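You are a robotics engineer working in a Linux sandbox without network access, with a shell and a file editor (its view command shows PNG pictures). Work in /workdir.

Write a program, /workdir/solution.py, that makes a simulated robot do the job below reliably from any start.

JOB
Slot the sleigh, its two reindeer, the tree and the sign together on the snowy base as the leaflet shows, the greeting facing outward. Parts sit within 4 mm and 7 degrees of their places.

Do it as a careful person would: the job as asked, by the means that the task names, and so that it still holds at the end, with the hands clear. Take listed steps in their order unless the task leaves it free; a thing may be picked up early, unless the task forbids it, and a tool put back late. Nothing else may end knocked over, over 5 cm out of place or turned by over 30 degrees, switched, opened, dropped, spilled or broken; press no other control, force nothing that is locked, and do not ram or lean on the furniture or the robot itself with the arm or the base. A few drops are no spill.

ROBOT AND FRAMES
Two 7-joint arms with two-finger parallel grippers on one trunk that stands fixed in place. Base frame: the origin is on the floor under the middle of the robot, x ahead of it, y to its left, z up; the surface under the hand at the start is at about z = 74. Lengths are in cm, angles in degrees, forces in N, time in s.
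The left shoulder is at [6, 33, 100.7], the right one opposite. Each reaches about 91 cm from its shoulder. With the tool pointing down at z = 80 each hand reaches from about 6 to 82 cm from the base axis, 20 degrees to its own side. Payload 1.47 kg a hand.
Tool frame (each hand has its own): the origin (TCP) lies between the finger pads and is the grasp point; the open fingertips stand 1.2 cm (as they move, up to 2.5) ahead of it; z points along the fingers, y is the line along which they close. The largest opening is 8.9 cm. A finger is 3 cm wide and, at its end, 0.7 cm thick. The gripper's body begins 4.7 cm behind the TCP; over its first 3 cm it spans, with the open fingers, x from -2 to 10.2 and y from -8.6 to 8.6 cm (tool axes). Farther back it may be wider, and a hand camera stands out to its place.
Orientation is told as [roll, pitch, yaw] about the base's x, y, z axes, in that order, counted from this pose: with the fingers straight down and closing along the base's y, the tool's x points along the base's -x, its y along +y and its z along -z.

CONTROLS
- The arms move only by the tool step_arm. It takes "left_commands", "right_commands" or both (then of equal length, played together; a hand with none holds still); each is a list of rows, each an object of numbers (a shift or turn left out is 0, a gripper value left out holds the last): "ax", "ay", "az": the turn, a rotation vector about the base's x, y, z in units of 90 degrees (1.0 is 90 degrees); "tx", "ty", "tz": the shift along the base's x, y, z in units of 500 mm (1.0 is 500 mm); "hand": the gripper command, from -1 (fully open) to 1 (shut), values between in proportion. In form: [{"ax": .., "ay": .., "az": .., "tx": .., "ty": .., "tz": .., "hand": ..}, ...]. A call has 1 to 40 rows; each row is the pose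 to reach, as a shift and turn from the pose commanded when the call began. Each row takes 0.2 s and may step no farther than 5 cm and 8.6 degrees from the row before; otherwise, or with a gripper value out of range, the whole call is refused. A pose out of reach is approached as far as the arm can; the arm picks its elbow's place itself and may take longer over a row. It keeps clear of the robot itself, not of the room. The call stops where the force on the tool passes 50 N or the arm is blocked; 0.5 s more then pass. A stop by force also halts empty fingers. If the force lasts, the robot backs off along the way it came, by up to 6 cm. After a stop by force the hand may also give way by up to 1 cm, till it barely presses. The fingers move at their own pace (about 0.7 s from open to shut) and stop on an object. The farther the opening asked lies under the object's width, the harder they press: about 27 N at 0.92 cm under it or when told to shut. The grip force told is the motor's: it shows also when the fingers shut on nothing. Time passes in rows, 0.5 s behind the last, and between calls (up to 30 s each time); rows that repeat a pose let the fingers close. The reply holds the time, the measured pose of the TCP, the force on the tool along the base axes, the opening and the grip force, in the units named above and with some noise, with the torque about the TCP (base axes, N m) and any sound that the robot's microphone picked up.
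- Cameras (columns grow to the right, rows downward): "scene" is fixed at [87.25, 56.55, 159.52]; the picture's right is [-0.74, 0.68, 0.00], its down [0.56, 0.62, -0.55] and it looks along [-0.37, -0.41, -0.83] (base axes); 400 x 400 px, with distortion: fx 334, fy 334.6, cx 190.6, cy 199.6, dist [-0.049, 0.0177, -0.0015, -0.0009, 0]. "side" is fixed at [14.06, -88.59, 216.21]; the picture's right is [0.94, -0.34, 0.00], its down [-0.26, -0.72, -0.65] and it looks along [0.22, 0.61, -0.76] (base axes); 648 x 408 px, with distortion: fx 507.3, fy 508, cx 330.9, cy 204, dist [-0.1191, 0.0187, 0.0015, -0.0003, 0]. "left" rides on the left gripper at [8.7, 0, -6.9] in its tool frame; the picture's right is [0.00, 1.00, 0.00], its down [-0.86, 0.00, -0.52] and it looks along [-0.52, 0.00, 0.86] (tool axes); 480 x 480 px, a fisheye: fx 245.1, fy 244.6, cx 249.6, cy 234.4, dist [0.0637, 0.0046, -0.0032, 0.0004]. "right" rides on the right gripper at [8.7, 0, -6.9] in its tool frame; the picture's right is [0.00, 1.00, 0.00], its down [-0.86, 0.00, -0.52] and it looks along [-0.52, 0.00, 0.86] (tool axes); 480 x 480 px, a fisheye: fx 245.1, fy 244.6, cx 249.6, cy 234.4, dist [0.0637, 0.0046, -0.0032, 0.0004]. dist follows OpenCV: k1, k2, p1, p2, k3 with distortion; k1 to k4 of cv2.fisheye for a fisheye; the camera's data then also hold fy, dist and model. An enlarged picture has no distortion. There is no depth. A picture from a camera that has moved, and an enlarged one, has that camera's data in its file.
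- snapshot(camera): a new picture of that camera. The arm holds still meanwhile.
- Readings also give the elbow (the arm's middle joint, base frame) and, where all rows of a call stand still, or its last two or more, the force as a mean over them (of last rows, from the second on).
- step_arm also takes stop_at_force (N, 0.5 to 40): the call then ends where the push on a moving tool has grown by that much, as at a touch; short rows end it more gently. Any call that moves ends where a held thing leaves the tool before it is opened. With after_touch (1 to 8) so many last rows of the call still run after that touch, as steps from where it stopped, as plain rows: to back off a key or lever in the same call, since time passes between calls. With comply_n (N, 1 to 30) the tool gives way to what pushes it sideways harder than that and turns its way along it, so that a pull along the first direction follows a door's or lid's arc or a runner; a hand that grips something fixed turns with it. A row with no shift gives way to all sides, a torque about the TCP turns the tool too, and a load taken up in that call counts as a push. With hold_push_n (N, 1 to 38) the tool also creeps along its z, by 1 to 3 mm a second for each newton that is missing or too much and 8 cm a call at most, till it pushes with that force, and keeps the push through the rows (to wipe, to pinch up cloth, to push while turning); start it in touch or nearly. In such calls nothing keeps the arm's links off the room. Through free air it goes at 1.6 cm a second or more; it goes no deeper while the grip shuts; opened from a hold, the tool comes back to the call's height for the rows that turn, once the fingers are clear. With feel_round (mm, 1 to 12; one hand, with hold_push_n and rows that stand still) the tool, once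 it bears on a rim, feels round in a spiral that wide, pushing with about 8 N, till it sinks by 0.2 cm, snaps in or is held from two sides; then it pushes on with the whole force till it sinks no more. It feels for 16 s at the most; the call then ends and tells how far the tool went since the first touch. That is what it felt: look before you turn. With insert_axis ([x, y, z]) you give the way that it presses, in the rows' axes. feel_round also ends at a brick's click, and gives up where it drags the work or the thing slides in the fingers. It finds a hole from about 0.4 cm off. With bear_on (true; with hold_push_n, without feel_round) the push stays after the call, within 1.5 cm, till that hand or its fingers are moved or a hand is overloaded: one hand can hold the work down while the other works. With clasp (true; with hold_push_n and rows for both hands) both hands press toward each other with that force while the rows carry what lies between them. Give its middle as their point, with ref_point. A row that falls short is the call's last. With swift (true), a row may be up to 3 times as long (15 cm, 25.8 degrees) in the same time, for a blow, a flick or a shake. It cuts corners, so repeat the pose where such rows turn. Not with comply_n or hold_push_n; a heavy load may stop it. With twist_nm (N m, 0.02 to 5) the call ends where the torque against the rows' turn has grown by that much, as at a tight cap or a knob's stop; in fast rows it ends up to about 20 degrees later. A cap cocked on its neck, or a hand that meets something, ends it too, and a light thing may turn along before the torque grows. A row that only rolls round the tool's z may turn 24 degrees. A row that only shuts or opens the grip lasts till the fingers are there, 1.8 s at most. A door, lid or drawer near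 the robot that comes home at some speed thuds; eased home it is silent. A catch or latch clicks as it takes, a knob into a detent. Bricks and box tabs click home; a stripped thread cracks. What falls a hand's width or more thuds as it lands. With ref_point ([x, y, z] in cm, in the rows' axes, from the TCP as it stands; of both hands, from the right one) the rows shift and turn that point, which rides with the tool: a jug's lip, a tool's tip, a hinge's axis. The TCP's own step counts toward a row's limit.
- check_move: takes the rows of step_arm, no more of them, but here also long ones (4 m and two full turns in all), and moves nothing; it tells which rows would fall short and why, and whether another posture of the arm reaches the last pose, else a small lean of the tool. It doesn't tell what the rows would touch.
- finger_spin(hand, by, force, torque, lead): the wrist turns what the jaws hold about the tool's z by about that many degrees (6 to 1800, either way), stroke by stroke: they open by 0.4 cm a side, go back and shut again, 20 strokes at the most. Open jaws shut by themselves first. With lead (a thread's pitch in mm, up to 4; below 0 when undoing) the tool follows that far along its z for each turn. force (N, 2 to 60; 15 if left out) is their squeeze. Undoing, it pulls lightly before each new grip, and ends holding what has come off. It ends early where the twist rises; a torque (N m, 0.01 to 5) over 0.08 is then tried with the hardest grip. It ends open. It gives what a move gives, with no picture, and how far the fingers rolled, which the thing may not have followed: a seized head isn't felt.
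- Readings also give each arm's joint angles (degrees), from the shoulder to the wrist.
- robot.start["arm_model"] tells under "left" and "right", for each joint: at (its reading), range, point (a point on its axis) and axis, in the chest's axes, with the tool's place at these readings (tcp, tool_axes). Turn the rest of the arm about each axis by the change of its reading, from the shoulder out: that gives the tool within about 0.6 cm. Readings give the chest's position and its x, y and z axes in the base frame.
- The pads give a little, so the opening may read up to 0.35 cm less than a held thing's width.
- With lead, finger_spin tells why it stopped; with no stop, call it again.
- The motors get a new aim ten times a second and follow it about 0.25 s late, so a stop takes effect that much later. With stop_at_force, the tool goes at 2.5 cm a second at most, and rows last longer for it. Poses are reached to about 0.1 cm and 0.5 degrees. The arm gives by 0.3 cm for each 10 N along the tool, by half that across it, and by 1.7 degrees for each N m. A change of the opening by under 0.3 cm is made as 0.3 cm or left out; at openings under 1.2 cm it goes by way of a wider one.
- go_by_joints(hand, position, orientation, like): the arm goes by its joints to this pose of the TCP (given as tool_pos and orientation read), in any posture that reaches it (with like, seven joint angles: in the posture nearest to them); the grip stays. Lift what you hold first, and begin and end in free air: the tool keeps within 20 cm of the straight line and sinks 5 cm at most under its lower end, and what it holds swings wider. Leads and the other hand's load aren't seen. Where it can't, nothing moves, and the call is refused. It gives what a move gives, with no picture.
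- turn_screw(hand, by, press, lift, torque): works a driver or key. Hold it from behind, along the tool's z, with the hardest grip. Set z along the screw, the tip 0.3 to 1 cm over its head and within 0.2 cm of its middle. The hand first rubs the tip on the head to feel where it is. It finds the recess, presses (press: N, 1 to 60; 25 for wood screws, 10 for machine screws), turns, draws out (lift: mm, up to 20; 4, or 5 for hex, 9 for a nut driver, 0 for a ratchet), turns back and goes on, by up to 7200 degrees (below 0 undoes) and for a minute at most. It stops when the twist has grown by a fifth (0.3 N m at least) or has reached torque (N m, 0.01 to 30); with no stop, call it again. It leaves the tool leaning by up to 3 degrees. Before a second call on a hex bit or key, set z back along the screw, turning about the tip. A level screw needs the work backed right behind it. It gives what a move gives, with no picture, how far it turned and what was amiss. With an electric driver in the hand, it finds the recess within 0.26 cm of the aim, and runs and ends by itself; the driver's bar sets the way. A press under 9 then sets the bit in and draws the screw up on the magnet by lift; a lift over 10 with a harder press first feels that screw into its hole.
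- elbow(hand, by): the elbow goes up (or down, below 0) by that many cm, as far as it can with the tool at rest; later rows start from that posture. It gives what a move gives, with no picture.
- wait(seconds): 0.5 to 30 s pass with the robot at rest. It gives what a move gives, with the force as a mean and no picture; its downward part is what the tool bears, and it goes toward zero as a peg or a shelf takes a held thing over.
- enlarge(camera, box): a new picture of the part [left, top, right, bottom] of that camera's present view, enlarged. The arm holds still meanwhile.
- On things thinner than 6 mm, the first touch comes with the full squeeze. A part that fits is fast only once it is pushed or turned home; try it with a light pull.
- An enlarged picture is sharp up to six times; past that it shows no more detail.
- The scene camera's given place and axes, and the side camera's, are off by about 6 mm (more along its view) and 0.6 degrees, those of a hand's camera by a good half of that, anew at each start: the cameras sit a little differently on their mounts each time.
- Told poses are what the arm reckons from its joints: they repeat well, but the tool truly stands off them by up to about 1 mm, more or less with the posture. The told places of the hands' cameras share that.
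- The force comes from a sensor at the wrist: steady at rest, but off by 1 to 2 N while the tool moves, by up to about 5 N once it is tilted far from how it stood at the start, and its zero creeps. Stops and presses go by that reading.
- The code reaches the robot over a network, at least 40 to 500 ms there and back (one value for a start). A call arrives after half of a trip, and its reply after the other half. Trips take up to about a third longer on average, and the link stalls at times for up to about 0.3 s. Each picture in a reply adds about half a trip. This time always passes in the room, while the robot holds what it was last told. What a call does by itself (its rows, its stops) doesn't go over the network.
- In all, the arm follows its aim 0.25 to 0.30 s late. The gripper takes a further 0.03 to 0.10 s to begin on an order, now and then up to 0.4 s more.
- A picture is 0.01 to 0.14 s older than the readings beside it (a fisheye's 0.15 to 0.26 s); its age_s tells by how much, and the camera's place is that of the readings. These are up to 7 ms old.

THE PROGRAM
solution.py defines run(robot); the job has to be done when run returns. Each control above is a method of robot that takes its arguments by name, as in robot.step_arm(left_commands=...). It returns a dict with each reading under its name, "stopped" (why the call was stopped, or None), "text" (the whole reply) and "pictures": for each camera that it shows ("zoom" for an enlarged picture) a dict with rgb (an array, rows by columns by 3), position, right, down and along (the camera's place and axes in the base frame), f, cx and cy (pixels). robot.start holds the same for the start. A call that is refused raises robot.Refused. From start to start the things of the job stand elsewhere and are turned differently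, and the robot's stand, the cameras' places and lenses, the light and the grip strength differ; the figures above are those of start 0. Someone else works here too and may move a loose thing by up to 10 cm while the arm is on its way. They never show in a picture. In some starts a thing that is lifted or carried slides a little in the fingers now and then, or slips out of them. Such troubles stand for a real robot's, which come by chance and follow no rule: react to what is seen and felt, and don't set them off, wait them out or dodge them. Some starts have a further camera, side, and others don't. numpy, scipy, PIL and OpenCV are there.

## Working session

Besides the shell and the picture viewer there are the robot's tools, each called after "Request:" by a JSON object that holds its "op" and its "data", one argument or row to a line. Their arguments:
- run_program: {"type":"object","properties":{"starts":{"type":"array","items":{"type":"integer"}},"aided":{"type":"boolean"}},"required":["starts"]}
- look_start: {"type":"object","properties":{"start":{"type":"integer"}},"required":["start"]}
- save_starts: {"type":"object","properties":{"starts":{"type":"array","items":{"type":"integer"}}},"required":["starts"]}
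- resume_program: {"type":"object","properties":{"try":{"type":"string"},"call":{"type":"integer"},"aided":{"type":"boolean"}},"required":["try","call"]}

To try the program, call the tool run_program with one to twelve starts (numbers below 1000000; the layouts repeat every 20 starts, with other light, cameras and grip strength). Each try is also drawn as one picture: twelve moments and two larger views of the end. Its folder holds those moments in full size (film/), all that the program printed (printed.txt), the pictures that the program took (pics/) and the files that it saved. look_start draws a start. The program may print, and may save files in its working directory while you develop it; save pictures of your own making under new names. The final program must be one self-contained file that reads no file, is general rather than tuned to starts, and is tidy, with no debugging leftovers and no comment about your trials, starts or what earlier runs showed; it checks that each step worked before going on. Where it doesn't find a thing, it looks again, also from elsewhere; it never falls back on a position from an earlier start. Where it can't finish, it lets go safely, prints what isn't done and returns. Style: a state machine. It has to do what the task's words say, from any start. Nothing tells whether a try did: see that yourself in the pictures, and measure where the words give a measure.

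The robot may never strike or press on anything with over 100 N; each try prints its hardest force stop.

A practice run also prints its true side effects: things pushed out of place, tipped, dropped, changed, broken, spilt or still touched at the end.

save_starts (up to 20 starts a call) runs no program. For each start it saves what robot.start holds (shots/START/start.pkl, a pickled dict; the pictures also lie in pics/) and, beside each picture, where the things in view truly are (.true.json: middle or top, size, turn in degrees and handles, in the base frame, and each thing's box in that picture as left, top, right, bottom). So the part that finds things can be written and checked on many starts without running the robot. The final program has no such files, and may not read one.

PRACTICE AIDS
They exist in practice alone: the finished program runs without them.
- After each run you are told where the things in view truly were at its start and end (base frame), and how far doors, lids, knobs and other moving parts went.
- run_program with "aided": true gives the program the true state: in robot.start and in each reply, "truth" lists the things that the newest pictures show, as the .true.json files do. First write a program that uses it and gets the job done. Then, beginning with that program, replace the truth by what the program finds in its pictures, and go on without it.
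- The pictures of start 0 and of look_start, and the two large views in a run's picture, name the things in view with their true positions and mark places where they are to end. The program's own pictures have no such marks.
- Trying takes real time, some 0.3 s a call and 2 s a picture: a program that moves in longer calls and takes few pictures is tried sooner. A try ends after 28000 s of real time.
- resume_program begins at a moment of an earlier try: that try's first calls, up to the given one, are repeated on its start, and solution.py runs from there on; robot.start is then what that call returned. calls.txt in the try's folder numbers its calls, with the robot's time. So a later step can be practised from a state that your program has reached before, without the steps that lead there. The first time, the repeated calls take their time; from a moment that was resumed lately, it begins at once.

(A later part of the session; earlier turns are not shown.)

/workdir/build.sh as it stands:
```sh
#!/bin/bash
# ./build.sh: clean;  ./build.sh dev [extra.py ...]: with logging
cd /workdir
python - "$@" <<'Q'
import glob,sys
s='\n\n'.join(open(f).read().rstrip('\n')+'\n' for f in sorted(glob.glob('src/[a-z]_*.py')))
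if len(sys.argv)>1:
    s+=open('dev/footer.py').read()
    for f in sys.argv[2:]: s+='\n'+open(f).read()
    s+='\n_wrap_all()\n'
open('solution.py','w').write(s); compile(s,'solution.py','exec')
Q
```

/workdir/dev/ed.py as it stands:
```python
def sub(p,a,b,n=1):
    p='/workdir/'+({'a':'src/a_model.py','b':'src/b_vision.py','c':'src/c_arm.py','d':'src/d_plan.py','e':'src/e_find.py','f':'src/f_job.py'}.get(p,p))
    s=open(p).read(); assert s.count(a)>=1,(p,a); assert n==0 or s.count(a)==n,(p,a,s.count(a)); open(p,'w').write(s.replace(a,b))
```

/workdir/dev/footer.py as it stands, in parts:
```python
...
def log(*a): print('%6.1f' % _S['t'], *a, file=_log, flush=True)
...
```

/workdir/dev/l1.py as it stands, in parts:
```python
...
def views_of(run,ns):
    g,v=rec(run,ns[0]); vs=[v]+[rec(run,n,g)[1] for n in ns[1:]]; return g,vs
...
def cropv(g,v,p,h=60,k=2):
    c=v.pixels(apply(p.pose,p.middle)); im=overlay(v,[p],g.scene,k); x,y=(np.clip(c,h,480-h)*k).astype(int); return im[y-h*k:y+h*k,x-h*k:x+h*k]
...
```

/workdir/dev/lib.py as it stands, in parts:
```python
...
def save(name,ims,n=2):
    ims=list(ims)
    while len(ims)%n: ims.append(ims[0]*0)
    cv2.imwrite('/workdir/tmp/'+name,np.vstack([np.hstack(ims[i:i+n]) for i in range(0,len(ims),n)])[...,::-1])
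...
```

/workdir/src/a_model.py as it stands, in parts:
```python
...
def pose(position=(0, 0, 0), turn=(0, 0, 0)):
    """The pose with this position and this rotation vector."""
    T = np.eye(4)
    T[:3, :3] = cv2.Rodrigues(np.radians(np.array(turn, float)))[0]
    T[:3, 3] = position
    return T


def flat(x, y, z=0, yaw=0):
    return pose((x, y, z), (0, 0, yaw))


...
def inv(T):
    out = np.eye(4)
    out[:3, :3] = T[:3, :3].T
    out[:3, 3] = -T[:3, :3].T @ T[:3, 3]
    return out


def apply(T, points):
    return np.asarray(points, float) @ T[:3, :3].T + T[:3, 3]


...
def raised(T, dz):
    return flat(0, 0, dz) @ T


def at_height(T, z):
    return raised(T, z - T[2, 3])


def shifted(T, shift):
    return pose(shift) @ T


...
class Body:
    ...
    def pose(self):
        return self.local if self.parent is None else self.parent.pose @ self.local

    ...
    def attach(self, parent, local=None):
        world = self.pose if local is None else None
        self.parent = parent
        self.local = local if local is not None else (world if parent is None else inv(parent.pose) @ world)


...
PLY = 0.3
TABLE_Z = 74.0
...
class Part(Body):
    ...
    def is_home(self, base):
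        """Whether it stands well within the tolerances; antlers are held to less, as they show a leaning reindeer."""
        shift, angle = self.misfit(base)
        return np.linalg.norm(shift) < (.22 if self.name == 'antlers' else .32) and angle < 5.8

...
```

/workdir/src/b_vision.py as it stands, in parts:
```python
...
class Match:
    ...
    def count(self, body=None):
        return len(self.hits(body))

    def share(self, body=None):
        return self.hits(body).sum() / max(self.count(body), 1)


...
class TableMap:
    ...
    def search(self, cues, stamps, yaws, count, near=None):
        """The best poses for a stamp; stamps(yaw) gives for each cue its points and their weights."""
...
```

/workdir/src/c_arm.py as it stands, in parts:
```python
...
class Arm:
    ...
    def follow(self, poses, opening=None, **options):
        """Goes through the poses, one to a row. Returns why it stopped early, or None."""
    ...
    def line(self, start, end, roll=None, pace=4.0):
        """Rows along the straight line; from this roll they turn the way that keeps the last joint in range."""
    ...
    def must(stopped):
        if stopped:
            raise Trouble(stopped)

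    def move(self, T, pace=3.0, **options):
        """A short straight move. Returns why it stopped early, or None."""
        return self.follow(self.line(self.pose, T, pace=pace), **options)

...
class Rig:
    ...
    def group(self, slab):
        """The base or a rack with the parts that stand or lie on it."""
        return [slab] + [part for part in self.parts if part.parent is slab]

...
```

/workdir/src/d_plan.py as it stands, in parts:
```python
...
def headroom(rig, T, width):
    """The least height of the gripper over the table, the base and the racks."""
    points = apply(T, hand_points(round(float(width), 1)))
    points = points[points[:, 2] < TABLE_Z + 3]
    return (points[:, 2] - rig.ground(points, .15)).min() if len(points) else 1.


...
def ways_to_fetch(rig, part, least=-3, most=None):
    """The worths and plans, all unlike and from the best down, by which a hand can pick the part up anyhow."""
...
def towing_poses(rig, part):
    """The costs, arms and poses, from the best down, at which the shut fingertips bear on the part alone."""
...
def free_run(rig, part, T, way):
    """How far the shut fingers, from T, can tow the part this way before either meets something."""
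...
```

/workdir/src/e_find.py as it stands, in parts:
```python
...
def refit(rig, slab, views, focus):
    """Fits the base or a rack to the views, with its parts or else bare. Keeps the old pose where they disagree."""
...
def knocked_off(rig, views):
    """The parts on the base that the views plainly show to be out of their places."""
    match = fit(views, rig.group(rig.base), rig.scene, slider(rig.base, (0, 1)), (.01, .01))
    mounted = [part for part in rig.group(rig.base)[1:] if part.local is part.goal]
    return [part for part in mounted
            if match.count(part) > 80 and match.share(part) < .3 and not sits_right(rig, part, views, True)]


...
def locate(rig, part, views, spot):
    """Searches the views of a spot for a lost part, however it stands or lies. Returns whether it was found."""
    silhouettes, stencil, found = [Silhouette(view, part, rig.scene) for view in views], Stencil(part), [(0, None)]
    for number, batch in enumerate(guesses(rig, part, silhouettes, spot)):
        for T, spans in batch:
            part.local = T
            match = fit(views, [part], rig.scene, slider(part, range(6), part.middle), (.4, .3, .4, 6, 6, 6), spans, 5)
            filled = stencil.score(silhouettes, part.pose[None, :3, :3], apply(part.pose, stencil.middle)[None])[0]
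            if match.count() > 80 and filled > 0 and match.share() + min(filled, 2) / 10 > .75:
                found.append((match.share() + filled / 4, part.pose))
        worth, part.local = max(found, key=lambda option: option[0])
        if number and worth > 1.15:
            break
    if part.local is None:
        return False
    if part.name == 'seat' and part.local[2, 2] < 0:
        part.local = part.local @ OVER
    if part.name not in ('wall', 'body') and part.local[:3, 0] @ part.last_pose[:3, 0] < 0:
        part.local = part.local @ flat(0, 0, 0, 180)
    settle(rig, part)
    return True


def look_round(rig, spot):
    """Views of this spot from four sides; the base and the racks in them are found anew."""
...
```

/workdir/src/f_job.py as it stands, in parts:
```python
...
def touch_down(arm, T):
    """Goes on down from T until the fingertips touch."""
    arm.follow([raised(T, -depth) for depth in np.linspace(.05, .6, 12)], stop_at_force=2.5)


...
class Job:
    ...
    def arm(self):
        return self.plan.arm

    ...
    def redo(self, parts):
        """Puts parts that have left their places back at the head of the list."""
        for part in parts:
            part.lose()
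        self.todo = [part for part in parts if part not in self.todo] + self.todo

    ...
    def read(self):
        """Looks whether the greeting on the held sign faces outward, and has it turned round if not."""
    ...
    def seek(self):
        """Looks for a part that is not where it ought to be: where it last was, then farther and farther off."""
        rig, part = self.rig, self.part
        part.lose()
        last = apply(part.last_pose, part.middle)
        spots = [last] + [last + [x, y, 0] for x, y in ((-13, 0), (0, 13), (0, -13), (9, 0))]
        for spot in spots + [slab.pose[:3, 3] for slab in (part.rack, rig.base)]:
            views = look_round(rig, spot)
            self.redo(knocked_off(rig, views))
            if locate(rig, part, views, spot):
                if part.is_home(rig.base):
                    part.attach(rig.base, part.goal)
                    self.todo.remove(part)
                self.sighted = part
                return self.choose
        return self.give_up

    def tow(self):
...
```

View /workdir/tmp/s.png

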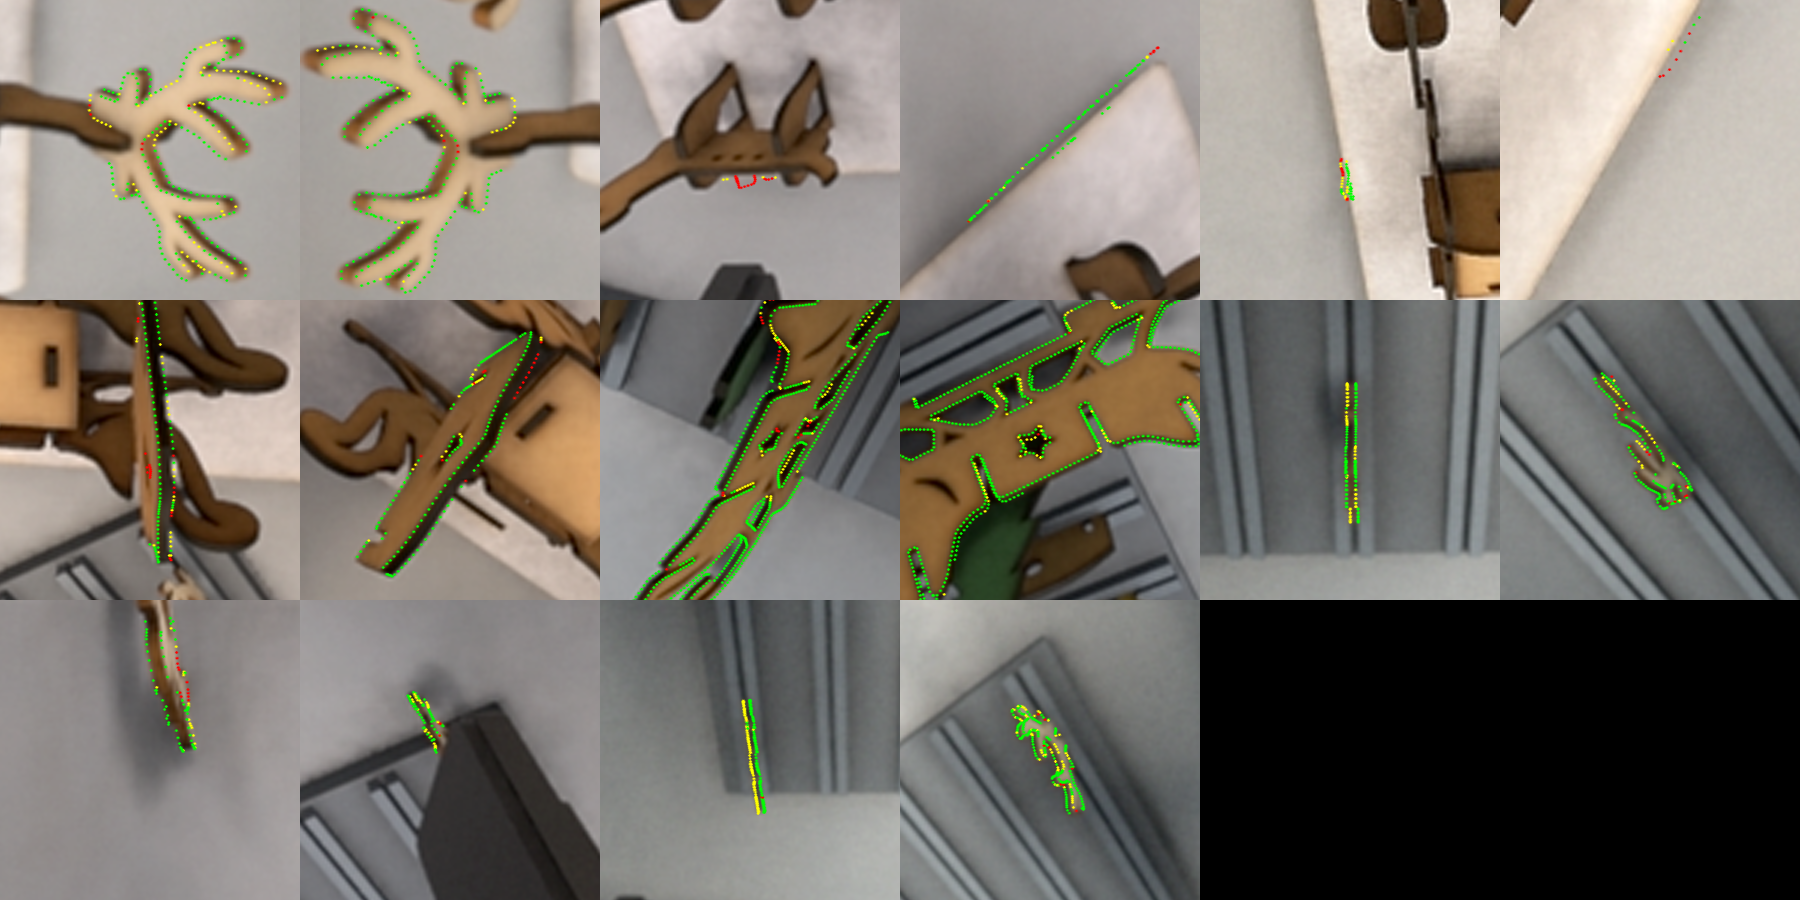

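```bash
cd /workdir/dev; export PYTHONDONTWRITEBYTECODE=1 OMP_NUM_THREADS=1; python - <<'E'
from ed import sub
sub('e','''            if match.count() > 80 and filled > 0 and match.share() + min(filled, 2) / 10 > .75:
''','''            sunk = apply(part.pose, part.rim)[:, 2].min() < TABLE_Z - .4
            if match.count() > 80 and filled > .08 and match.share() + min(filled, 2) / 10 > .75 and not sunk:
''')
sub('f','''        for spot in spots + [slab.pose[:3, 3] for slab in (part.rack, rig.base)]:
            views = look_round(rig, spot)
            self.redo(knocked_off(rig, views))
            if locate(rig, part, views, spot):
                if part.is_home(rig.base):
                    part.attach(rig.base, part.goal)
                    self.todo.remove(part)
                self.sighted = part
                return self.choose
        return self.give_up
''','''        for spot in spots + sorted((slab.pose[:3, 3] for slab in rig.slabs), key=lambda spot: np.linalg.norm(spot - last)):
            views = look_round(rig, spot)
            self.redo(knocked_off(rig, views))
            if locate(rig, part, views, spot):
                if part.is_home(rig.base):
                    part.attach(rig.base, part.goal)
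                    self.todo.remove(part)
                self.sighted = part if np.linalg.norm((part.centre - spot)[:2]) < 10 else None
                return self.choose
        return self.give_up
''')
E
for r in 41 49 52 53; do echo == $r; awk '/ TOW /{f=1} /CHOOSE/{if(f==1){f=2}} f==1{print substr($0,1,175)} f==2&&/ found /{print; f=0}' ../runs/024_start$r/log.txt | grep -v cpu | sed -e 's/ j \[[^]]*\]//' | awk '/TOW/{print;n=0;next} /stop_at_force|found/{print}' | cut -c1-140 | head -44; done
```

```text
== 41
 127.2 TOW ('wall', 0) #49
 155.6    left 13 {'stop_at_force': 5} [49.79 -0.31 77.91] tilt 0 r-115 w 0.0 F [ 0.  -0.2  0.1]  
 157.7    left 12 {'stop_at_force': 2.5} [49.8  -0.3  77.79] tilt 0 r-115 w 0.0 F [0.  0.3 0.9]  ['stopped in row 7 (left hand): FORCE; the 
 161.9    left 17 {'stop_at_force': 15} [44.51  2.59 77.53] tilt 0 r-114 w 0.0 F [ 0.  -0.2 -0.1]  
 187.7    found [50.7  -1.5  75.33] slope 8 up [-0.25 -0.96  0.12] on None
1112.3 TOW ('tall tree', 16) #469
1153.8    right 30 {'stop_at_force': 5} [ 35.97 -10.9   78.49] tilt 0 r-70 w 0.0 F [-0.7  0.2  0.2]  
1155.4    right 12 {'stop_at_force': 2.5} [ 35.99 -10.9   78.38] tilt 0 r-70 w 0.0 F [-1.   0.2  0.6]  ['stopped in row 4 (right hand): FORC
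1162.8    right 33 {'stop_at_force': 15} [35.43  2.14 78.12] tilt 0 r-57 w 0.0 F [-0.6  0.1  0.4]  
1186.7    found [ 33.26 -12.69  75.8 ] slope 0 up [-0.94 -0.33  0.  ] on base
== 49
 542.6 TOW ('bearer', 2) #215
 564.9    left 14 {'stop_at_force': 5} [45.58 24.37 76.86] tilt 0 r-106 w 0.0 F [0.1 0.2 0.1]  
 566.6    left 12 {'stop_at_force': 2.5} [45.57 24.39 76.78] tilt 0 r-106 w 0.0 F [-0.3  0.   0.1]  ['stopped in row 5 (left hand): FORC
 569.4    left 10 {'stop_at_force': 15} [45.79 21.43 76.77] tilt 0 r-101 w 0.0 F [-0.3  2.   5.2]  
 594.0    found [45.97 22.09 74.15] slope 0 up [1.   0.08 0.  ] on None
 899.7 TOW ('backrest', 5) #352
 931.6    left 7 {'stop_at_force': 5} [41.13 29.61 76.91] tilt 0 r-112 w 0.0 F [ 0.   0.2 -0.4]  
 933.1    left 12 {'stop_at_force': 2.5} [41.16 29.6  76.77] tilt 0 r-112 w 0.0 F [-0.2  0.1 -0.1]  ['stopped in row 4 (left hand): FORC
 935.9    left 10 {'stop_at_force': 15} [41.31 26.6  76.75] tilt 0 r-108 w 0.0 F [-0.1  2.9  6.4]  
 960.5    found [41.09 26.71 74.15] slope 0 up [-1.   -0.09  0.  ] on None
1211.8 TOW ('leg', 9) #481
1242.8    left 23 {'stop_at_force': 5} [59.   -6.19 78.58] tilt 0 r123 w 0.0 F [0.  0.4 0.9]  
1244.9    left 12 {'stop_at_force': 2.5} [58.99 -6.27 78.59] tilt 0 r123 w 0.0 F [0.  0.1 0.1]  ['stopped in row 7 (left hand): FORCE; the c
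1247.7    left 10 {'stop_at_force': 15} [62.07 -6.23 78.34] tilt 0 r122 w 0.0 F [ 0.3 -0.2  2.1]  
1271.4    found [59.83 -6.41 75.16] slope 20 up [-0.08  0.93  0.36] on None
1658.0 TOW ('body', 12) #659
1681.6    right 30 {'stop_at_force': 5} [74.74 -4.59 76.93] tilt 10 r-84 w 0.0 F [ 0.5 -0.2  0.4]  
1683.8    right 12 {'stop_at_force': 2.5} [74.76 -4.57 76.78] tilt 10 r-84 w 0.0 F [ 0.3 -0.3  1.1]  ['stopped in row 8 (right hand): FORCE;
1686.6    right 10 {'stop_at_force': 15} [71.86 -4.58 76.81] tilt 9 r-83 w 0.0 F [ 1.6 -0.8  4. ]  
1711.1    found [72.07 -4.25 74.15] slope 0 up [0.96 0.29 0.  ] on None
2337.3 TOW ('star', 17) #915
2384.6    left 31 {'stop_at_force': 5} [32.71  7.87 78.43] tilt 0 r104 w 0.0 F [-0.2  0.6  1.5]  
2385.9    left 12 {'stop_at_force': 2.5} [32.72  7.85 78.43] tilt 0 r104 w 0.0 F [0.2 0.2 0.9]  ['stopped in row 3 (left hand): FORCE; the c
2393.3    left 33 {'stop_at_force': 15} [38.92 19.32 78.1 ] tilt 0 r84 w 0.0 F [-0.1  0.3 -0.2]  ['heard: thud']
2410.9    found [33.11  8.8  74.15] slope 0 up [-0.05  1.   -0.  ] on None
== 52
 138.1 TOW ('wall', 0) #52
 161.4    left 22 {'stop_at_force': 5} [66.82 42.79 81.76] tilt 0 r-49 w 0.0 F [-0.3  0.  -0.2]  
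 163.9    left 12 {'stop_at_force': 2.5} [66.84 42.79 81.44] tilt 0 r-49 w 0.0 F [-0.5  0.   0.1]  ['stopped in row 9 (left hand): FORCE; th
 166.2    left 8 {'stop_at_force': 15} [65.69 41.17 81.16] tilt 0 r-47 w 0.0 F [-0.2  0.1 -0.6]  
 187.1    found [68.05 41.71 78.41] slope 34 up [0.81 0.14 0.57] on left rack
 187.1 TOW ('wall', 0) #67
 210.9    left 23 {'stop_at_force': 5} [67.   42.79 81.63] tilt 0 r-48 w 0.0 F [-0.7  0.3 -0.4]  
 213.0    left 12 {'stop_at_force': 2.5} [67.   42.76 81.43] tilt 0 r-48 w 0.0 F [-0.8  0.1 -0.1]  ['stopped in row 7 (left hand): FORCE; th
 216.3    left 13 {'stop_at_force': 15} [66.65 38.81 81.17] tilt 0 r-45 w 0.0 F [-0.7  0.3 -0.5]  
 237.2    found [68.2  41.75 78.36] slope 32 up [0.83 0.14 0.54] on left rack
 669.6 TOW ('seat', 4) #263
 727.2    left 30 {'stop_at_force': 5} [51.93 -8.21 78.27] tilt 0 r-110 w 0.0 F [ 0.4 -1.1 -0.3]  
 729.1    left 12 {'stop_at_force': 2.5} [51.94 -8.23 78.27] tilt 0 r-110 w 0.0 F [ 0.4 -0.8  0.6]  ['stopped in row 6 (left hand): FORC
 736.4    left 33 {'stop_at_force': 15} [ 42.3  -16.95  77.94] tilt 0 r-98 w 0.0 F [ 0.4 -0.9  0.1]  
 763.4    found [50.41 -8.83 74.93] slope 13 up [ 0.07 -0.22  0.97] on None
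1291.1 TOW ('body', 11) #535
1311.7    right 19 {'stop_at_force': 5} [67.44 -5.26 77.67] tilt 0 r-63 w 0.0 F [1.2 0.  0.8]  
1314.8    right 12 {'stop_at_force': 2.5} [67.46 -5.26 77.12] tilt 0 r-63 w 0.0 F [1.1 0.  0.6]  
1320.3    right 24 {'stop_at_force': 15} [65.54  3.56 76.85] tilt 0 r-55 w 0.0 F [ 1.  -0.3  0.5]  
1346.7    found [66.96 -5.04 74.15] slope 0 up [-0.57  0.82  0.  ] on None
2487.6 TOW ('star', 17) #997
2527.5    left 28 {'stop_at_force': 5} [48.34 15.77 78.41] tilt 0 r-117 w 0.0 F [-0.6 -0.1  0.3]  
2530.1    left 12 {'stop_at_force': 2.5} [48.36 15.77 78.09] tilt 0 r-117 w 0.0 F [-0.7  0.1  0.6]  ['stopped in row 10 (left hand): FOR
2537.4    left 33 {'stop_at_force': 15} [60.54 11.41 77.83] tilt 0 r-118 w 0.0 F [-0.8 -0.3 -0.1]  
2561.8    found [50.35 14.9  74.15] slope 0 up [0.08 1.   0.  ] on None
== 53
 687.3 TOW ('body', 11) #330
 726.8    left 24 {'stop_at_force': 5} [50.71  1.75 78.15] tilt 0 r-61 w 0.0 F [0.1 0.6 0.4]  
 729.0    left 12 {'stop_at_force': 2.5} [50.73  1.74 78.03] tilt 0 r-61 w 0.0 F [-0.1  1.1  1.2]  ['stopped in row 8 (left hand): FORCE; th
 736.0    left 32 {'stop_at_force': 15} [42.57 -7.7  78.01] tilt 0 r-47 w 0.0 F [1.  2.8 6.3]  
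 760.7    found [43.69 -5.7  75.16] slope 22 up [ 0.52 -0.76  0.39] on None
 935.8 TOW ('body', 12) #423
 953.8    left 28 {'stop_at_force': 5} [51.45  3.92 76.93] tilt 0 r-123 w 0.0 F [-0.1  0.7  0.4]  
 955.8    left 12 {'stop_at_force': 2.5} [51.51  3.89 76.67] tilt 0 r-123 w 0.0 F [-0.2  0.9  0.8]  ['stopped in row 7 (left hand): FORCE; t
 958.4    left 10 {'stop_at_force': 15} [48.83  2.96 76.68] tilt 0 r-120 w 0.0 F [1.8 1.3 5.4]  
 981.7    found [48.45  3.16 74.15] slope 0 up [-0.92 -0.4   0.  ] on None
1107.0 TOW ('antlers', 13) #494
1181.8    found [40.34  6.54 74.15] slope 0 up [-0.77 -0.63  0.  ] on None
1181.8 TOW ('antlers', 14) #518
1210.8    left 30 {'stop_at_force': 5} [40.91  6.82 76.83] tilt 0 r-58 w 0.0 F [0.3 0.6 0.1]  
1212.5    left 12 {'stop_at_force': 2.5} [40.91  6.82 76.69] tilt 0 r-58 w 0.0 F [0.1 0.3 0. ]  ['stopped in row 6 (left hand): FORCE; the c
1216.5    left 17 {'stop_at_force': 15} [39.84  0.9  76.67] tilt 0 r-52 w 0.0 F [0.5 3.8 8. ]  
1237.8    found [39.41  1.36 74.15] slope 0 up [-0.77 -0.63  0.  ] on None
1358.9 TOW ('short tree', 15) #587
1393.5    left 29 {'stop_at_force': 5} [66.6  27.76 79.01] tilt 0 r-117 w 0.0 F [ 0.2  0.9 -0.1]  
1395.5    left 12 {'stop_at_force': 2.5} [66.63 27.79 78.84] tilt 0 r-117 w 0.0 F [0.  0.8 0.6]  ['stopped in row 7 (left hand): FORCE; the 
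1400.9    left 24 {'stop_at_force': 15} [57.56 28.1  78.55] tilt 0 r-116 w 0.0 F [ 0.1  0.9 -0.1]  
1424.4    found [66.78 27.99 75.64] slope 20 up [0.35 0.87 0.35] on None
1721.2 TOW ('sign', 18) #730
1744.5    left 8 {'stop_at_force': 5} [56.8  38.45 78.67] tilt 0 r51 w 0.0 F [-0.2  1.3 -0.1]  
1746.4    left 12 {'stop_at_force': 2.5} [56.85 38.42 78.56] tilt 0 r51 w 0.0 F [-0.1  1.1  0.5]  ['stopped in row 6 (left hand): FORCE; the
1751.8    left 24 {'stop_at_force': 15} [52.04 30.85 78.31] tilt 0 r60 w 0.0 F [ 0.1  1.5 -0.3]  
1768.6    found [54.87 36.2  75.82] slope 24 up [ 0.78 -0.56 -0.29] on None
2005.1 TOW ('antlers', 13) #844
2040.7    found [31.84 15.3  75.75] slope 0 up [-1.   -0.04 -0.  ] on base
2040.7 TOW ('antlers', 13) #853
```

```bash
cd /workdir/dev; export PYTHONDONTWRITEBYTECODE=1 OMP_NUM_THREADS=1; python - <<'E'
import glob,re,os
for d in sorted(glob.glob('/workdir/runs/0*')):
    f=d+'/log.txt'
    if not os.path.exists(f): continue
    L=open(f).read().split('\n'); st=None; out=[]
    for i,l in enumerate(L):
        m=re.match(r'\s*[\d.]+ ([A-Z_]+) (\(.*?\)|None)',l)
        if m and m.group(1) not in('TRUE','TROUBLE'): st=m.groups()
        if 'left the' in l or 'no longer' in l or 'slipped' in l and 'TROUBLE' not in l:
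            m=re.search(r'(left|right) (\d+) .*?\[(.*?)\].*stopped in row (\d+)',l)
            if m: out.append('%s %s r%s/%s z%s'%(st[0],st[1],m.group(4),m.group(2),m.group(3).split()[-1]))
    if out: print(os.path.basename(d),'H' if 'DROPSET' in ''.join(L[:80]) else '',out)
E
```

```text
010_start0  ["DRAW_BASE ('wall', 0) r3/5 z80.09"]
010_start10  ["CARRY ('bearer', 2) r9/29 z90.96"]
011_start0  ['CALIBRATE None r3/3 z79.79', 'CALIBRATE None r4/4 z76.84', 'CALIBRATE None r4/4 z76.78', 'CALIBRATE None r3/3 z79.01', 'CALIBRATE None r3/3 z80.35']
011_start14  ['CALIBRATE None r3/3 z79.18', 'CALIBRATE None r3/3 z78.96', 'CALIBRATE None r3/4 z76.61', 'CALIBRATE None r3/3 z80.01']
011_start6  ['CALIBRATE None r3/3 z78.57']
012_start10  ["CARRY ('short tree', 15) r8/17 z94.6"]
012_start20  ["CARRY ('backrest', 5) r10/22 z92.95"]
012_start32  ["CARRY ('bearer', 3) r6/22 z90.27", "CARRY ('leg', 10) r11/26 z91.64"]
012_start34  ["CARRY ('antlers', 14) r12/32 z92.84"]
017_start10  ["CARRY ('bearer', 3) r15/29 z90.88"]
017_start32  ["CARRY ('leg', 7) r26/26 z92.68", "CARRY ('leg', 9) r27/27 z92.56", "CARRY ('body', 12) r5/32 z90.66"]
017_start34  ["CARRY ('leg', 7) r7/21 z96.89", "CARRY ('leg', 7) r21/27 z96.62", "CARRY ('leg', 7) r27/27 z95.9", "CARRY ('leg', 8) r32/32 z92.62", "CARRY ('leg', 8) r6/26 z99.65", "MEET ('leg', 8) r13/19 z91.46", "CARRY ('leg', 9) r9/26 z98.28", "CARRY ('leg', 9) r13/27 z96.72", "CARRY ('leg', 10) r13/26 z96.87", "CARRY ('tall tree', 16) r23/27 z96.57", "CARRY ('tall tree', 16) r10/29 z97.49", "CARRY ('tall tree', 16) r18/23 z97.51", "CARRY ('sign', 18) r5/21 z96.49"]
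018_start1 H ["GRIP ('leg', 8) r3/4 z78.55", "GRIP ('body', 12) r1/1 z77.11", "APPROACH ('antlers', 13) r3/7 z81.75"]
018_start23 H ["MEET ('leg', 7) r26/26 z105.07"]
019_start3  ["SEEK ('body', 11) r1/1 z76.43", "SEEK ('body', 11) r3/5 z76.49"]
019_start8  ["SEEK ('short tree', 15) r8/8 z84.5", "SEEK ('short tree', 15) r4/8 z77.45", "SEEK ('short tree', 15) r5/5 z76.28", "SEEK ('short tree', 15) r1/1 z76.22", "SEEK ('short tree', 15) r2/5 z76.76", "SEEK ('wall', 0) r23/30 z97.51"]
020_start34  ["CARRY ('leg', 9) r5/32 z90.04"]
020_start35  ["SEEK ('bearer', 2) r1/27 z104.74", "CARRY ('leg', 10) r5/20 z90.23"]
021_start39  ["CARRY ('tall tree', 16) r15/18 z98.91"]
022_start41 H ["CARRY ('backrest', 5) r5/20 z90.11", "AIM ('leg', 9) r8/9 z83.05", "SEEK ('leg', 9) r1/27 z106.86", "CARRY ('antlers', 14) r5/18 z90.52", "MEET ('antlers', 14) r5/10 z85.61"]
024_start52 H ["HAND_OVER ('antlers', 13) r1/1 z94.26", "MEET ('star', 17) r6/8 z89.56", "HAND_OVER ('star', 17) r1/1 z93.7"]
024_start53 H ["CARRY ('wall', 1) r7/17 z92.77"]
```

```bash
cd /workdir/dev; export PYTHONDONTWRITEBYTECODE=1 OMP_NUM_THREADS=1; python - <<'E'
from ed import sub
sub('f','''        touch_down(arm, T)
        T = at_height(T, arm.pose[2, 3] - .25)
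        arm.follow([T, T] + arm.line(T, shifted(T, shift), pace=.5), stop_at_force=15)
        part.attach(None, shifted(part.pose, (arm.pose - T)[:3, 3]))
        arm.must(arm.move(raised(arm.pose, 1.5), pace=1))
''','''        stages = int(np.linalg.norm(shift) / 2) + 1
        for stage in range(stages):
            start = arm.pose
            way = [start] * (1 if stage else 6) + arm.line(start, shifted(start, shift / stages), pace=.4)
            if arm.follow(way, hold_push_n=6, stop_at_force=18) or headroom(rig, arm.pose, 0) < PLY / 3:
                break
        part.attach(None, shifted(part.pose, (arm.pose - T)[:3, 3] * [1, 1, 0]))
        arm.must(arm.move(raised(arm.pose, 1.5), pace=1))
''')
E
grep -n "TOW\|found\|SEEK\|POSTPONE" ../runs/024_start53/log.txt | tail -14 | cut -c1-120; cat mkstate.py h_x.py; grep -n "fit locate" ../runs/024_start53/log.txt | tail -1 | cut -c1-60
```

```text
1483:1804.7 SEEK ('sign', 18) #757
1494:1818.8    found [41.15 34.67 74.15] slope 0 up [ 0.81 -0.58 -0.  ] on None
1559:1890.0 SEEK ('antlers', 13) #799
1577:1915.6    found [31.83 15.3  75.78] slope 0 up [-1.   -0.04  0.  ] on base
1579:1915.6 SEEK ('antlers', 14) #809
1597:1941.1    found [30.05 12.42 84.14] slope 82 up [-0.13 -0.    0.99] on base
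1627:1977.9 SEEK ('antlers', 13) #832
1647:2005.1    found [31.85 15.29 75.75] slope 0 up [-1.   -0.05 -0.  ] on base
1649:2005.1 TOW ('antlers', 13) #844
1651:2005.1 POSTPONE ('antlers', 13) #844
1653:2005.1 SEEK ('antlers', 13) #844
1669:2040.7    found [31.84 15.3  75.75] slope 0 up [-1.   -0.04 -0.  ] on base
1671:2040.7 TOW ('antlers', 13) #853
1673:2040.7 POSTPONE ('antlers', 13) #853
import sys,pickle,base64
run,call=sys.argv[1],int(sys.argv[2]); S=pickle.load(open(f'/workdir/runs/{run}/states.pkl','rb'))
name=sys.argv[3] if len(sys.argv)>3 else 'choose'
open('/workdir/dev/h_state.py','w').write('''import base64
_STATE = pickle.loads(base64.b64decode(%r)); _S['cap'] = 3000; _S['calls'] = %d
def resumed(robot):
    robot.start.setdefault('pictures', {})
    for s in ('left', 'right'):
        if s not in robot.start['pictures']: robot.start['pictures'][s] = robot.snapshot(camera=s)['pictures'][s]
    if 'left_tool_pos' not in robot.start: robot.start.update({k: v for k, v in robot.wait(seconds=.5).items() if k != 'pictures'})
    j = Job(robot); g = j.rig; d = _STATE; _S['job'] = j; j.uncalibrated = []
    names = {'base': g.base, 'left rack': g.racks['left'], 'right rack': g.racks['right'], None: None, **g.arms}
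    for b, (par, L) in zip(g.slabs + g.parts, d['bodies']):
        b.parent, b.local = names[par], L
        if par in g.arms: g.arms[par].held = b
    for s, x in zip(g.slabs, d['drawn']): s.drawn = x
    g.edge = d['edge']; g.far = d.get('far', 73)
    for p, (goal, shelved, last) in zip(g.parts, d['parts']):
        p.goal, p.shelved, p.last_pose = goal, shelved, last
        if p.parent is g.base and abs(p.local - goal).max() < 1e-9: p.local = goal
    for s, (m, w, aim) in d['mounts'].items(): g.arms[s].mount_error, g.arms[s].held_width, g.arms[s].aim = m, w, aim
    P = lambda k: None if k is None else g.parts[k]; pl = lambda p: p and Plan(g.arms[p[0]], *p[1:])
    j.todo, j.part, j.sighted, j.plan, j.meeting = [P(k) for k in d['todo']], P(d['part']), P(d['sighted']), pl(d['plan']), pl(d['meeting'])
    return j
def go_on(j, state):
    j.stretch = state; Job.run(j)
''' % (base64.b64encode(pickle.dumps(S[call,name])), call))
def tow(j, way, length, mode, force, spin=0):
    rig, part = j.rig, j.part; arm = rig.arms['right']; c = part.centre
    top = apply(part.pose, part.surface); heading = np.degrees(np.arctan2(way[1], way[0]))
    T = arm.leaned(tool_at(c + 5 * UP, heading + 180 + spin)); tips = apply(T, hand_points(0))
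    spot = top[np.linalg.norm(top - top.mean(0), axis=1).argmin()]
    T = shifted(T, np.r_[spot[:2], top[:, 2].max()] - tips[tips[:, 2] < tips[:, 2].min() + .1].mean(0))
    arm.travel(at_height(T, arm.clear_height(T)), 0)
    arm.follow(arm.line(arm.pose, raised(T, 1.5), pace=2.5), stop_at_force=8); arm.follow(descent(T, 1.5), stop_at_force=4); touch_down(arm, T)
    T = at_height(T, arm.pose[2, 3]); log('TOUCH', arm.pose[:3, 3], tilt_of(T))
    if mode == 'hold':
        arm.follow([T, T] + arm.line(T, shifted(T, length * way), pace=.5), hold_push_n=force)
    else:
        T = raised(T, -.03 * force); arm.follow([T, T] + [shifted(T, d * way) for d in np.arange(.5, length + .1, .5)], stop_at_force=15)
    arm.move(raised(arm.pose, 2)); j.seek()
    log('RESULT', mode, force, 'asked', length * way, 'moved', part.centre - c)
def run(robot):
    j = resumed(robot); X, Y = np.eye(3)[:2]
    for way, length, mode, force, spin in ((-X, 3, 'pos', 4, 0), (X, 2, 'hold', 4, 180), (-X, 3, 'hold', 4, 0), (Y, 3, 'pos', 8, -90), (-Y, 3, 'pos', 3, 0)):
        try: tow(j, way, length, mode, force, spin)
        except Exception: log('CRASH', traceback.format_exc()); j.recover(); j.seek()
1666:2040.7    fit locate [277, 278, 279, 280] antlers x [ 1
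```

```bash
cd /workdir/dev; export PYTHONDONTWRITEBYTECODE=1 OMP_NUM_THREADS=1; cat > d5.py <<'E'
from l1 import *
g,vs=views_of('024_start53',range(277,281)); p=g.parts[13]; p.last_pose=np.eye(4); p.parent=p.local=None
refit(g,g.base,vs,np.array([31.8,15.3,76]))
print(locate(g,p,vs,np.array([31.8,15.3,76])),p.centre,inv(g.base.pose)@p.pose,g.base.pose,g.edge)
print([(q.name,q.parent and q.parent.name) for q in g.parts if q.local is None or q.parent is not g.base])
H=list(itertools.islice(towing_poses(g,p),8)); print(len(H),[(round(c,1),a.side) for c,a,T in H])
for c,a,T in H[:3]:
    print([free_run(g,p,T,flat(0,0,0,h)[:3,0]) for h in range(0,360,15)])
print(len(list(itertools.islice(ways_to_fetch(g,p),3))))
save('s.png',[cropv(g,v,p,100,2) for v in vs],4)
E
python d5.py
```

```text
True [31.838 15.305 75.751] [[-0.048  0.     0.999 13.584]
 [ 0.999  0.     0.048  0.207]
 [-0.     1.    -0.     0.15 ]
 [ 0.     0.     0.     1.   ]] [[-1.    -0.005  0.    47.664]
 [ 0.005 -1.     0.    15.538]
 [ 0.     0.     1.    75.601]
 [ 0.     0.     0.     1.   ]] 25.0
[]
0 []
0
```

View /workdir/tmp/s.png

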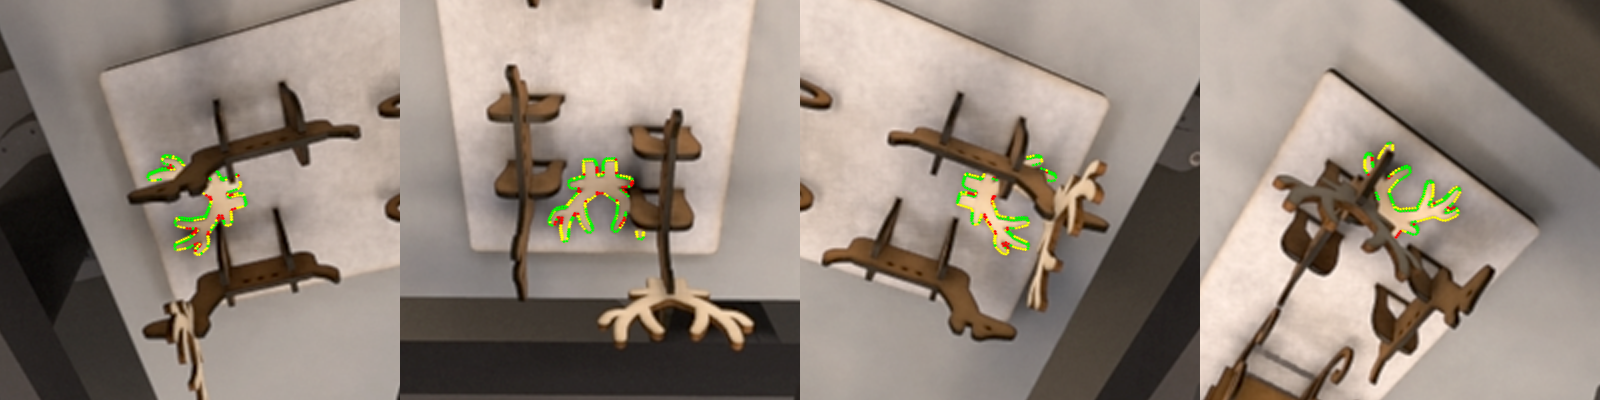

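```bash
cd /workdir; export PYTHONDONTWRITEBYTECODE=1; ./build.sh dev dev/h_drop.py
```

```text
(no output)
```

Request:
{"op": "run_program", "data": {
  "starts": [45,46,48,50],
  "aided": true
}}

```text
start 45: the program ran to its end; ended at 2208 s after 902 calls; force stops 0; side effects: none; picture: runs/025_start45/film.png
truly, at the start (base frame, cm): snowy base middle [52.0, -4.3, 74.8], turned 72.0 degrees; sleigh wall middle [69.8, 28.9, 80.5], turned -101.0 degrees; seat bearer middle [53.5, 37.3, 76.5], turned -101.0 degrees; sleigh wall middle [74.1, 28.0, 80.5], turned -101.0 degrees; seat bearer middle [51.6, 27.5, 76.5], turned -101.0 degrees; sleigh backrest middle [62.1, 35.6, 78.1], turned -101.0 degrees; sleigh dashboard middle [60.2, 25.8, 77.3], turned -101.0 degrees; sleigh seat middle [52.2, -40.0, 76.3], turned -81.0 degrees; short tree half middle [66.4, 34.8, 79.6], turned -101.0 degrees; tall tree half middle [64.6, 25.0, 80.3], turned -101.0 degrees; tree star middle [55.6, 24.9, 77.2], turned -101.0 degrees; greeting sign middle [57.6, 35.5, 76.8], turned -101.0 degrees; reindeer body middle [67.4, -34.0, 77.9], turned -81.0 degrees; reindeer leg piece middle [58.2, -32.0, 78.2], turned -81.0 degrees; reindeer leg piece middle [59.3, -38.9, 78.2], turned -81.0 degrees; antler piece middle [63.2, -35.3, 77.6], turned -81.0 degrees
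truly, at the end (base frame, cm): snowy base middle [51.9, -4.5, 74.8], turned 72.0 degrees; sleigh wall middle [48.9, -5.6, 79.9], turned 72.0 degrees; seat bearer middle [50.6, -8.7, 78.9], turned -18.0 degrees; sleigh wall middle [53.7, -7.2, 79.9], turned 72.0 degrees; seat bearer middle [51.8, -4.8, 78.9], turned 162.0 degrees; sleigh backrest middle [49.7, -11.5, 82.1], turned 162.0 degrees; sleigh dashboard middle [52.6, -2.2, 80.6], turned 162.0 degrees; sleigh seat middle [51.2, -6.8, 79.8], turned -108.0 degrees; short tree half middle [45.9, -18.5, 79.0], turned -108.0 degrees; tall tree half middle [45.9, -18.4, 80.6], turned 162.0 degrees; tree star middle [45.9, -18.5, 85.3], turned -108.0 degrees; greeting sign middle [56.7, -8.3, 76.2], turned 72.0 degrees; reindeer body middle [58.9, 7.2, 81.0], turned 72.0 degrees; reindeer leg piece middle [58.1, 4.8, 77.6], turned -18.0 degrees; reindeer leg piece middle [59.1, 7.9, 77.6], turned -18.0 degrees; antler piece middle [59.6, 9.5, 84.3], turned 162.0 degrees
Trouble: the wall slipped out
Trouble: the bearer slipped out
Trouble: the seat slipped out
Trouble: the leg slipped out
Trouble: the body slipped out
Trouble: the antlers slipped out
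Trouble: the antlers slipped out
Trouble: the short tree slipped out
Trouble: the tall tree slipped out
Trouble: the star slipped out
Trouble: the sign slipped out
All parts are in place.

start 46: the program ran to its end; ended at 1951 s after 812 calls; force stops 0; side effects: none; picture: runs/025_start46/film.png
truly, at the start (base frame, cm): snowy base middle [65.3, 6.0, 74.8], turned -162.0 degrees; sleigh wall middle [75.8, 44.6, 80.5], turned -78.0 degrees; seat bearer middle [57.5, 46.0, 76.5], turned -78.0 degrees; sleigh wall middle [80.1, 45.5, 80.5], turned -78.0 degrees; seat bearer middle [59.6, 36.3, 76.5], turned -78.0 degrees; sleigh backrest middle [66.1, 47.9, 78.1], turned -78.0 degrees; sleigh dashboard middle [68.2, 38.1, 77.3], turned -78.0 degrees; sleigh seat middle [57.9, -25.8, 76.3], turned -71.0 degrees; short tree half middle [70.4, 48.8, 79.6], turned -78.0 degrees; tall tree half middle [72.5, 39.0, 80.3], turned -78.0 degrees; tree star middle [64.2, 35.4, 77.2], turned -78.0 degrees; greeting sign middle [62.0, 46.0, 76.8], turned -78.0 degrees; reindeer body middle [71.8, -17.2, 77.9], turned -71.0 degrees; reindeer leg piece middle [62.3, -16.9, 78.2], turned -71.0 degrees; reindeer leg piece middle [64.6, -23.5, 78.2], turned -71.0 degrees; antler piece middle [67.8, -19.2, 77.6], turned -71.0 degrees
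truly, at the end (base frame, cm): 
Trouble: the antlers slipped out
Trouble: the antlers slipped out
Trouble: the short tree slipped out
Trouble: the tall tree slipped out
Trouble: the star slipped out
Trouble: the sign slipped out
Not done: wall, antlers, bearer, bearer, seat, backrest, dashboard

start 48: the program ran to its end; ended at 2541 s after 886 calls; force stops 0; side effects: none; picture: runs/025_start48/film.png
truly, at the start (base frame, cm): snowy base middle [52.2, -3.1, 74.8], turned 163.0 degrees; sleigh wall middle [71.8, 30.9, 80.5], turned -93.0 degrees; seat bearer middle [54.5, 36.8, 76.5], turned -93.0 degrees; sleigh wall middle [76.2, 30.7, 80.5], turned -93.0 degrees; seat bearer middle [54.1, 26.8, 76.5], turned -93.0 degrees; sleigh backrest middle [63.3, 36.4, 78.1], turned -93.0 degrees; sleigh dashboard middle [62.8, 26.4, 77.3], turned -93.0 degrees; sleigh seat middle [42.3, -35.8, 76.3], turned -85.0 degrees; short tree half middle [67.7, 36.2, 79.6], turned -93.0 degrees; tall tree half middle [67.2, 26.2, 80.3], turned -93.0 degrees; tree star middle [58.4, 24.8, 77.2], turned -93.0 degrees; greeting sign middle [58.8, 35.6, 76.8], turned -93.0 degrees; reindeer body middle [57.8, -30.7, 77.9], turned -85.0 degrees; reindeer leg piece middle [48.7, -28.2, 78.2], turned -85.0 degrees; reindeer leg piece middle [49.4, -35.1, 78.2], turned -85.0 degrees; antler piece middle [53.5, -31.7, 77.6], turned -85.0 degrees
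truly, at the end (base frame, cm): snowy base middle [46.7, 0.7, 74.8], turned 161.0 degrees; sleigh wall middle [47.8, -2.3, 79.9], turned 161.0 degrees; seat bearer middle [50.9, -0.7, 78.9], turned -109.0 degrees; sleigh wall middle [49.4, 2.5, 79.9], turned 161.0 degrees; seat bearer middle [47.1, 0.6, 78.9], turned -109.0 degrees; sleigh backrest middle [53.7, -1.6, 82.1], turned -108.0 degrees; sleigh dashboard middle [44.4, 1.5, 80.6], turned -108.0 degrees; sleigh seat middle [49.0, 0.0, 79.8], turned -19.0 degrees; short tree half middle [60.6, -5.4, 79.0], turned 161.0 degrees; tall tree half middle [60.6, -5.4, 80.6], turned -109.0 degrees; tree star middle [60.6, -5.4, 85.3], turned 161.0 degrees; greeting sign middle [50.6, 5.5, 76.2], turned 161.0 degrees; reindeer body middle [35.0, 7.9, 81.1], turned 161.0 degrees; reindeer leg piece middle [37.5, 7.0, 77.6], turned -109.0 degrees; reindeer leg piece middle [34.5, 8.1, 77.6], turned -109.0 degrees; antler piece middle [34.3, 4.9, 77.8], turned -113.0 degrees
Trouble: the bearer slipped out
Trouble: the seat slipped out
Trouble: the dashboard slipped out
Trouble: the dashboard slipped out
Trouble: the body slipped out
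Trouble: the antlers slipped out
Trouble: the short tree slipped out
Trouble: the sign slipped out
Not done: antlers

start 50: the program ran to its end; ended at 3456 s after 1285 calls; force stops 0; side effects: none; picture: runs/025_start50/film.png
truly, at the start (base frame, cm): snowy base middle [52.1, 11.0, 74.8], turned -147.0 degrees; sleigh wall middle [66.9, 41.6, 80.5], turned -111.0 degrees; seat bearer middle [52.5, 52.9, 76.5], turned -111.0 degrees; sleigh wall middle [71.0, 40.0, 80.5], turned -111.0 degrees; seat bearer middle [48.8, 43.6, 76.5], turned -111.0 degrees; sleigh backrest middle [60.6, 49.6, 78.1], turned -111.0 degrees; sleigh dashboard middle [57.0, 40.3, 77.3], turned -111.0 degrees; sleigh seat middle [53.2, -25.6, 76.3], turned -86.0 degrees; short tree half middle [64.7, 48.0, 79.6], turned -111.0 degrees; tall tree half middle [61.1, 38.7, 80.3], turned -111.0 degrees; tree star middle [52.2, 40.3, 77.2], turned -111.0 degrees; greeting sign middle [56.2, 50.3, 76.8], turned -111.0 degrees; reindeer body middle [68.8, -20.9, 77.9], turned -86.0 degrees; reindeer leg piece middle [59.8, -18.1, 78.2], turned -86.0 degrees; reindeer leg piece middle [60.3, -25.1, 78.2], turned -86.0 degrees; antler piece middle [64.5, -21.8, 77.6], turned -86.0 degrees
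truly, at the end (base frame, cm): snowy base middle [48.1, 1.0, 74.8], turned -147.0 degrees; sleigh wall middle [51.1, 0.0, 79.9], turned -147.0 degrees; seat bearer middle [51.7, 3.4, 78.9], turned 123.0 degrees; sleigh wall middle [48.4, 4.2, 79.9], turned -147.0 degrees; seat bearer middle [48.4, 1.2, 78.9], turned 123.0 degrees; sleigh backrest middle [54.3, 5.1, 82.1], turned 123.0 degrees; sleigh dashboard middle [46.1, -0.3, 80.6], turned -57.0 degrees; sleigh seat middle [50.0, 2.3, 79.8], turned 33.0 degrees; short tree half middle [61.6, 8.2, 79.0], turned -147.0 degrees; tall tree half middle [61.6, 8.2, 80.6], turned -57.0 degrees; tree star middle [61.6, 8.2, 85.3], turned -147.0 degrees; greeting sign middle [46.8, 7.0, 76.2], turned -147.0 degrees; reindeer body middle [45.8, 19.4, 76.6], turned -41.0 degrees; reindeer leg piece middle [37.5, -2.3, 77.6], turned -57.0 degrees; reindeer leg piece middle [48.0, 21.9, 75.6], turned -22.0 degrees; antler piece middle [45.4, 15.2, 76.0], turned -16.0 degrees
Trouble: the bearer slipped out
Trouble: the dashboard slipped out
Trouble: the antlers slipped out
Trouble: the antlers slipped out
Trouble: the short tree slipped out
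Trouble: the tall tree slipped out
Trouble: the sign slipped out
Trouble: stopped in row 4 (left hand): the force on the tool changed by as much as was asked; the commanded pose now lies on the row's line, as far along as the tool got
Trouble: the fingers did not close on the leg
Not done: leg, antlers, body, antlers
```

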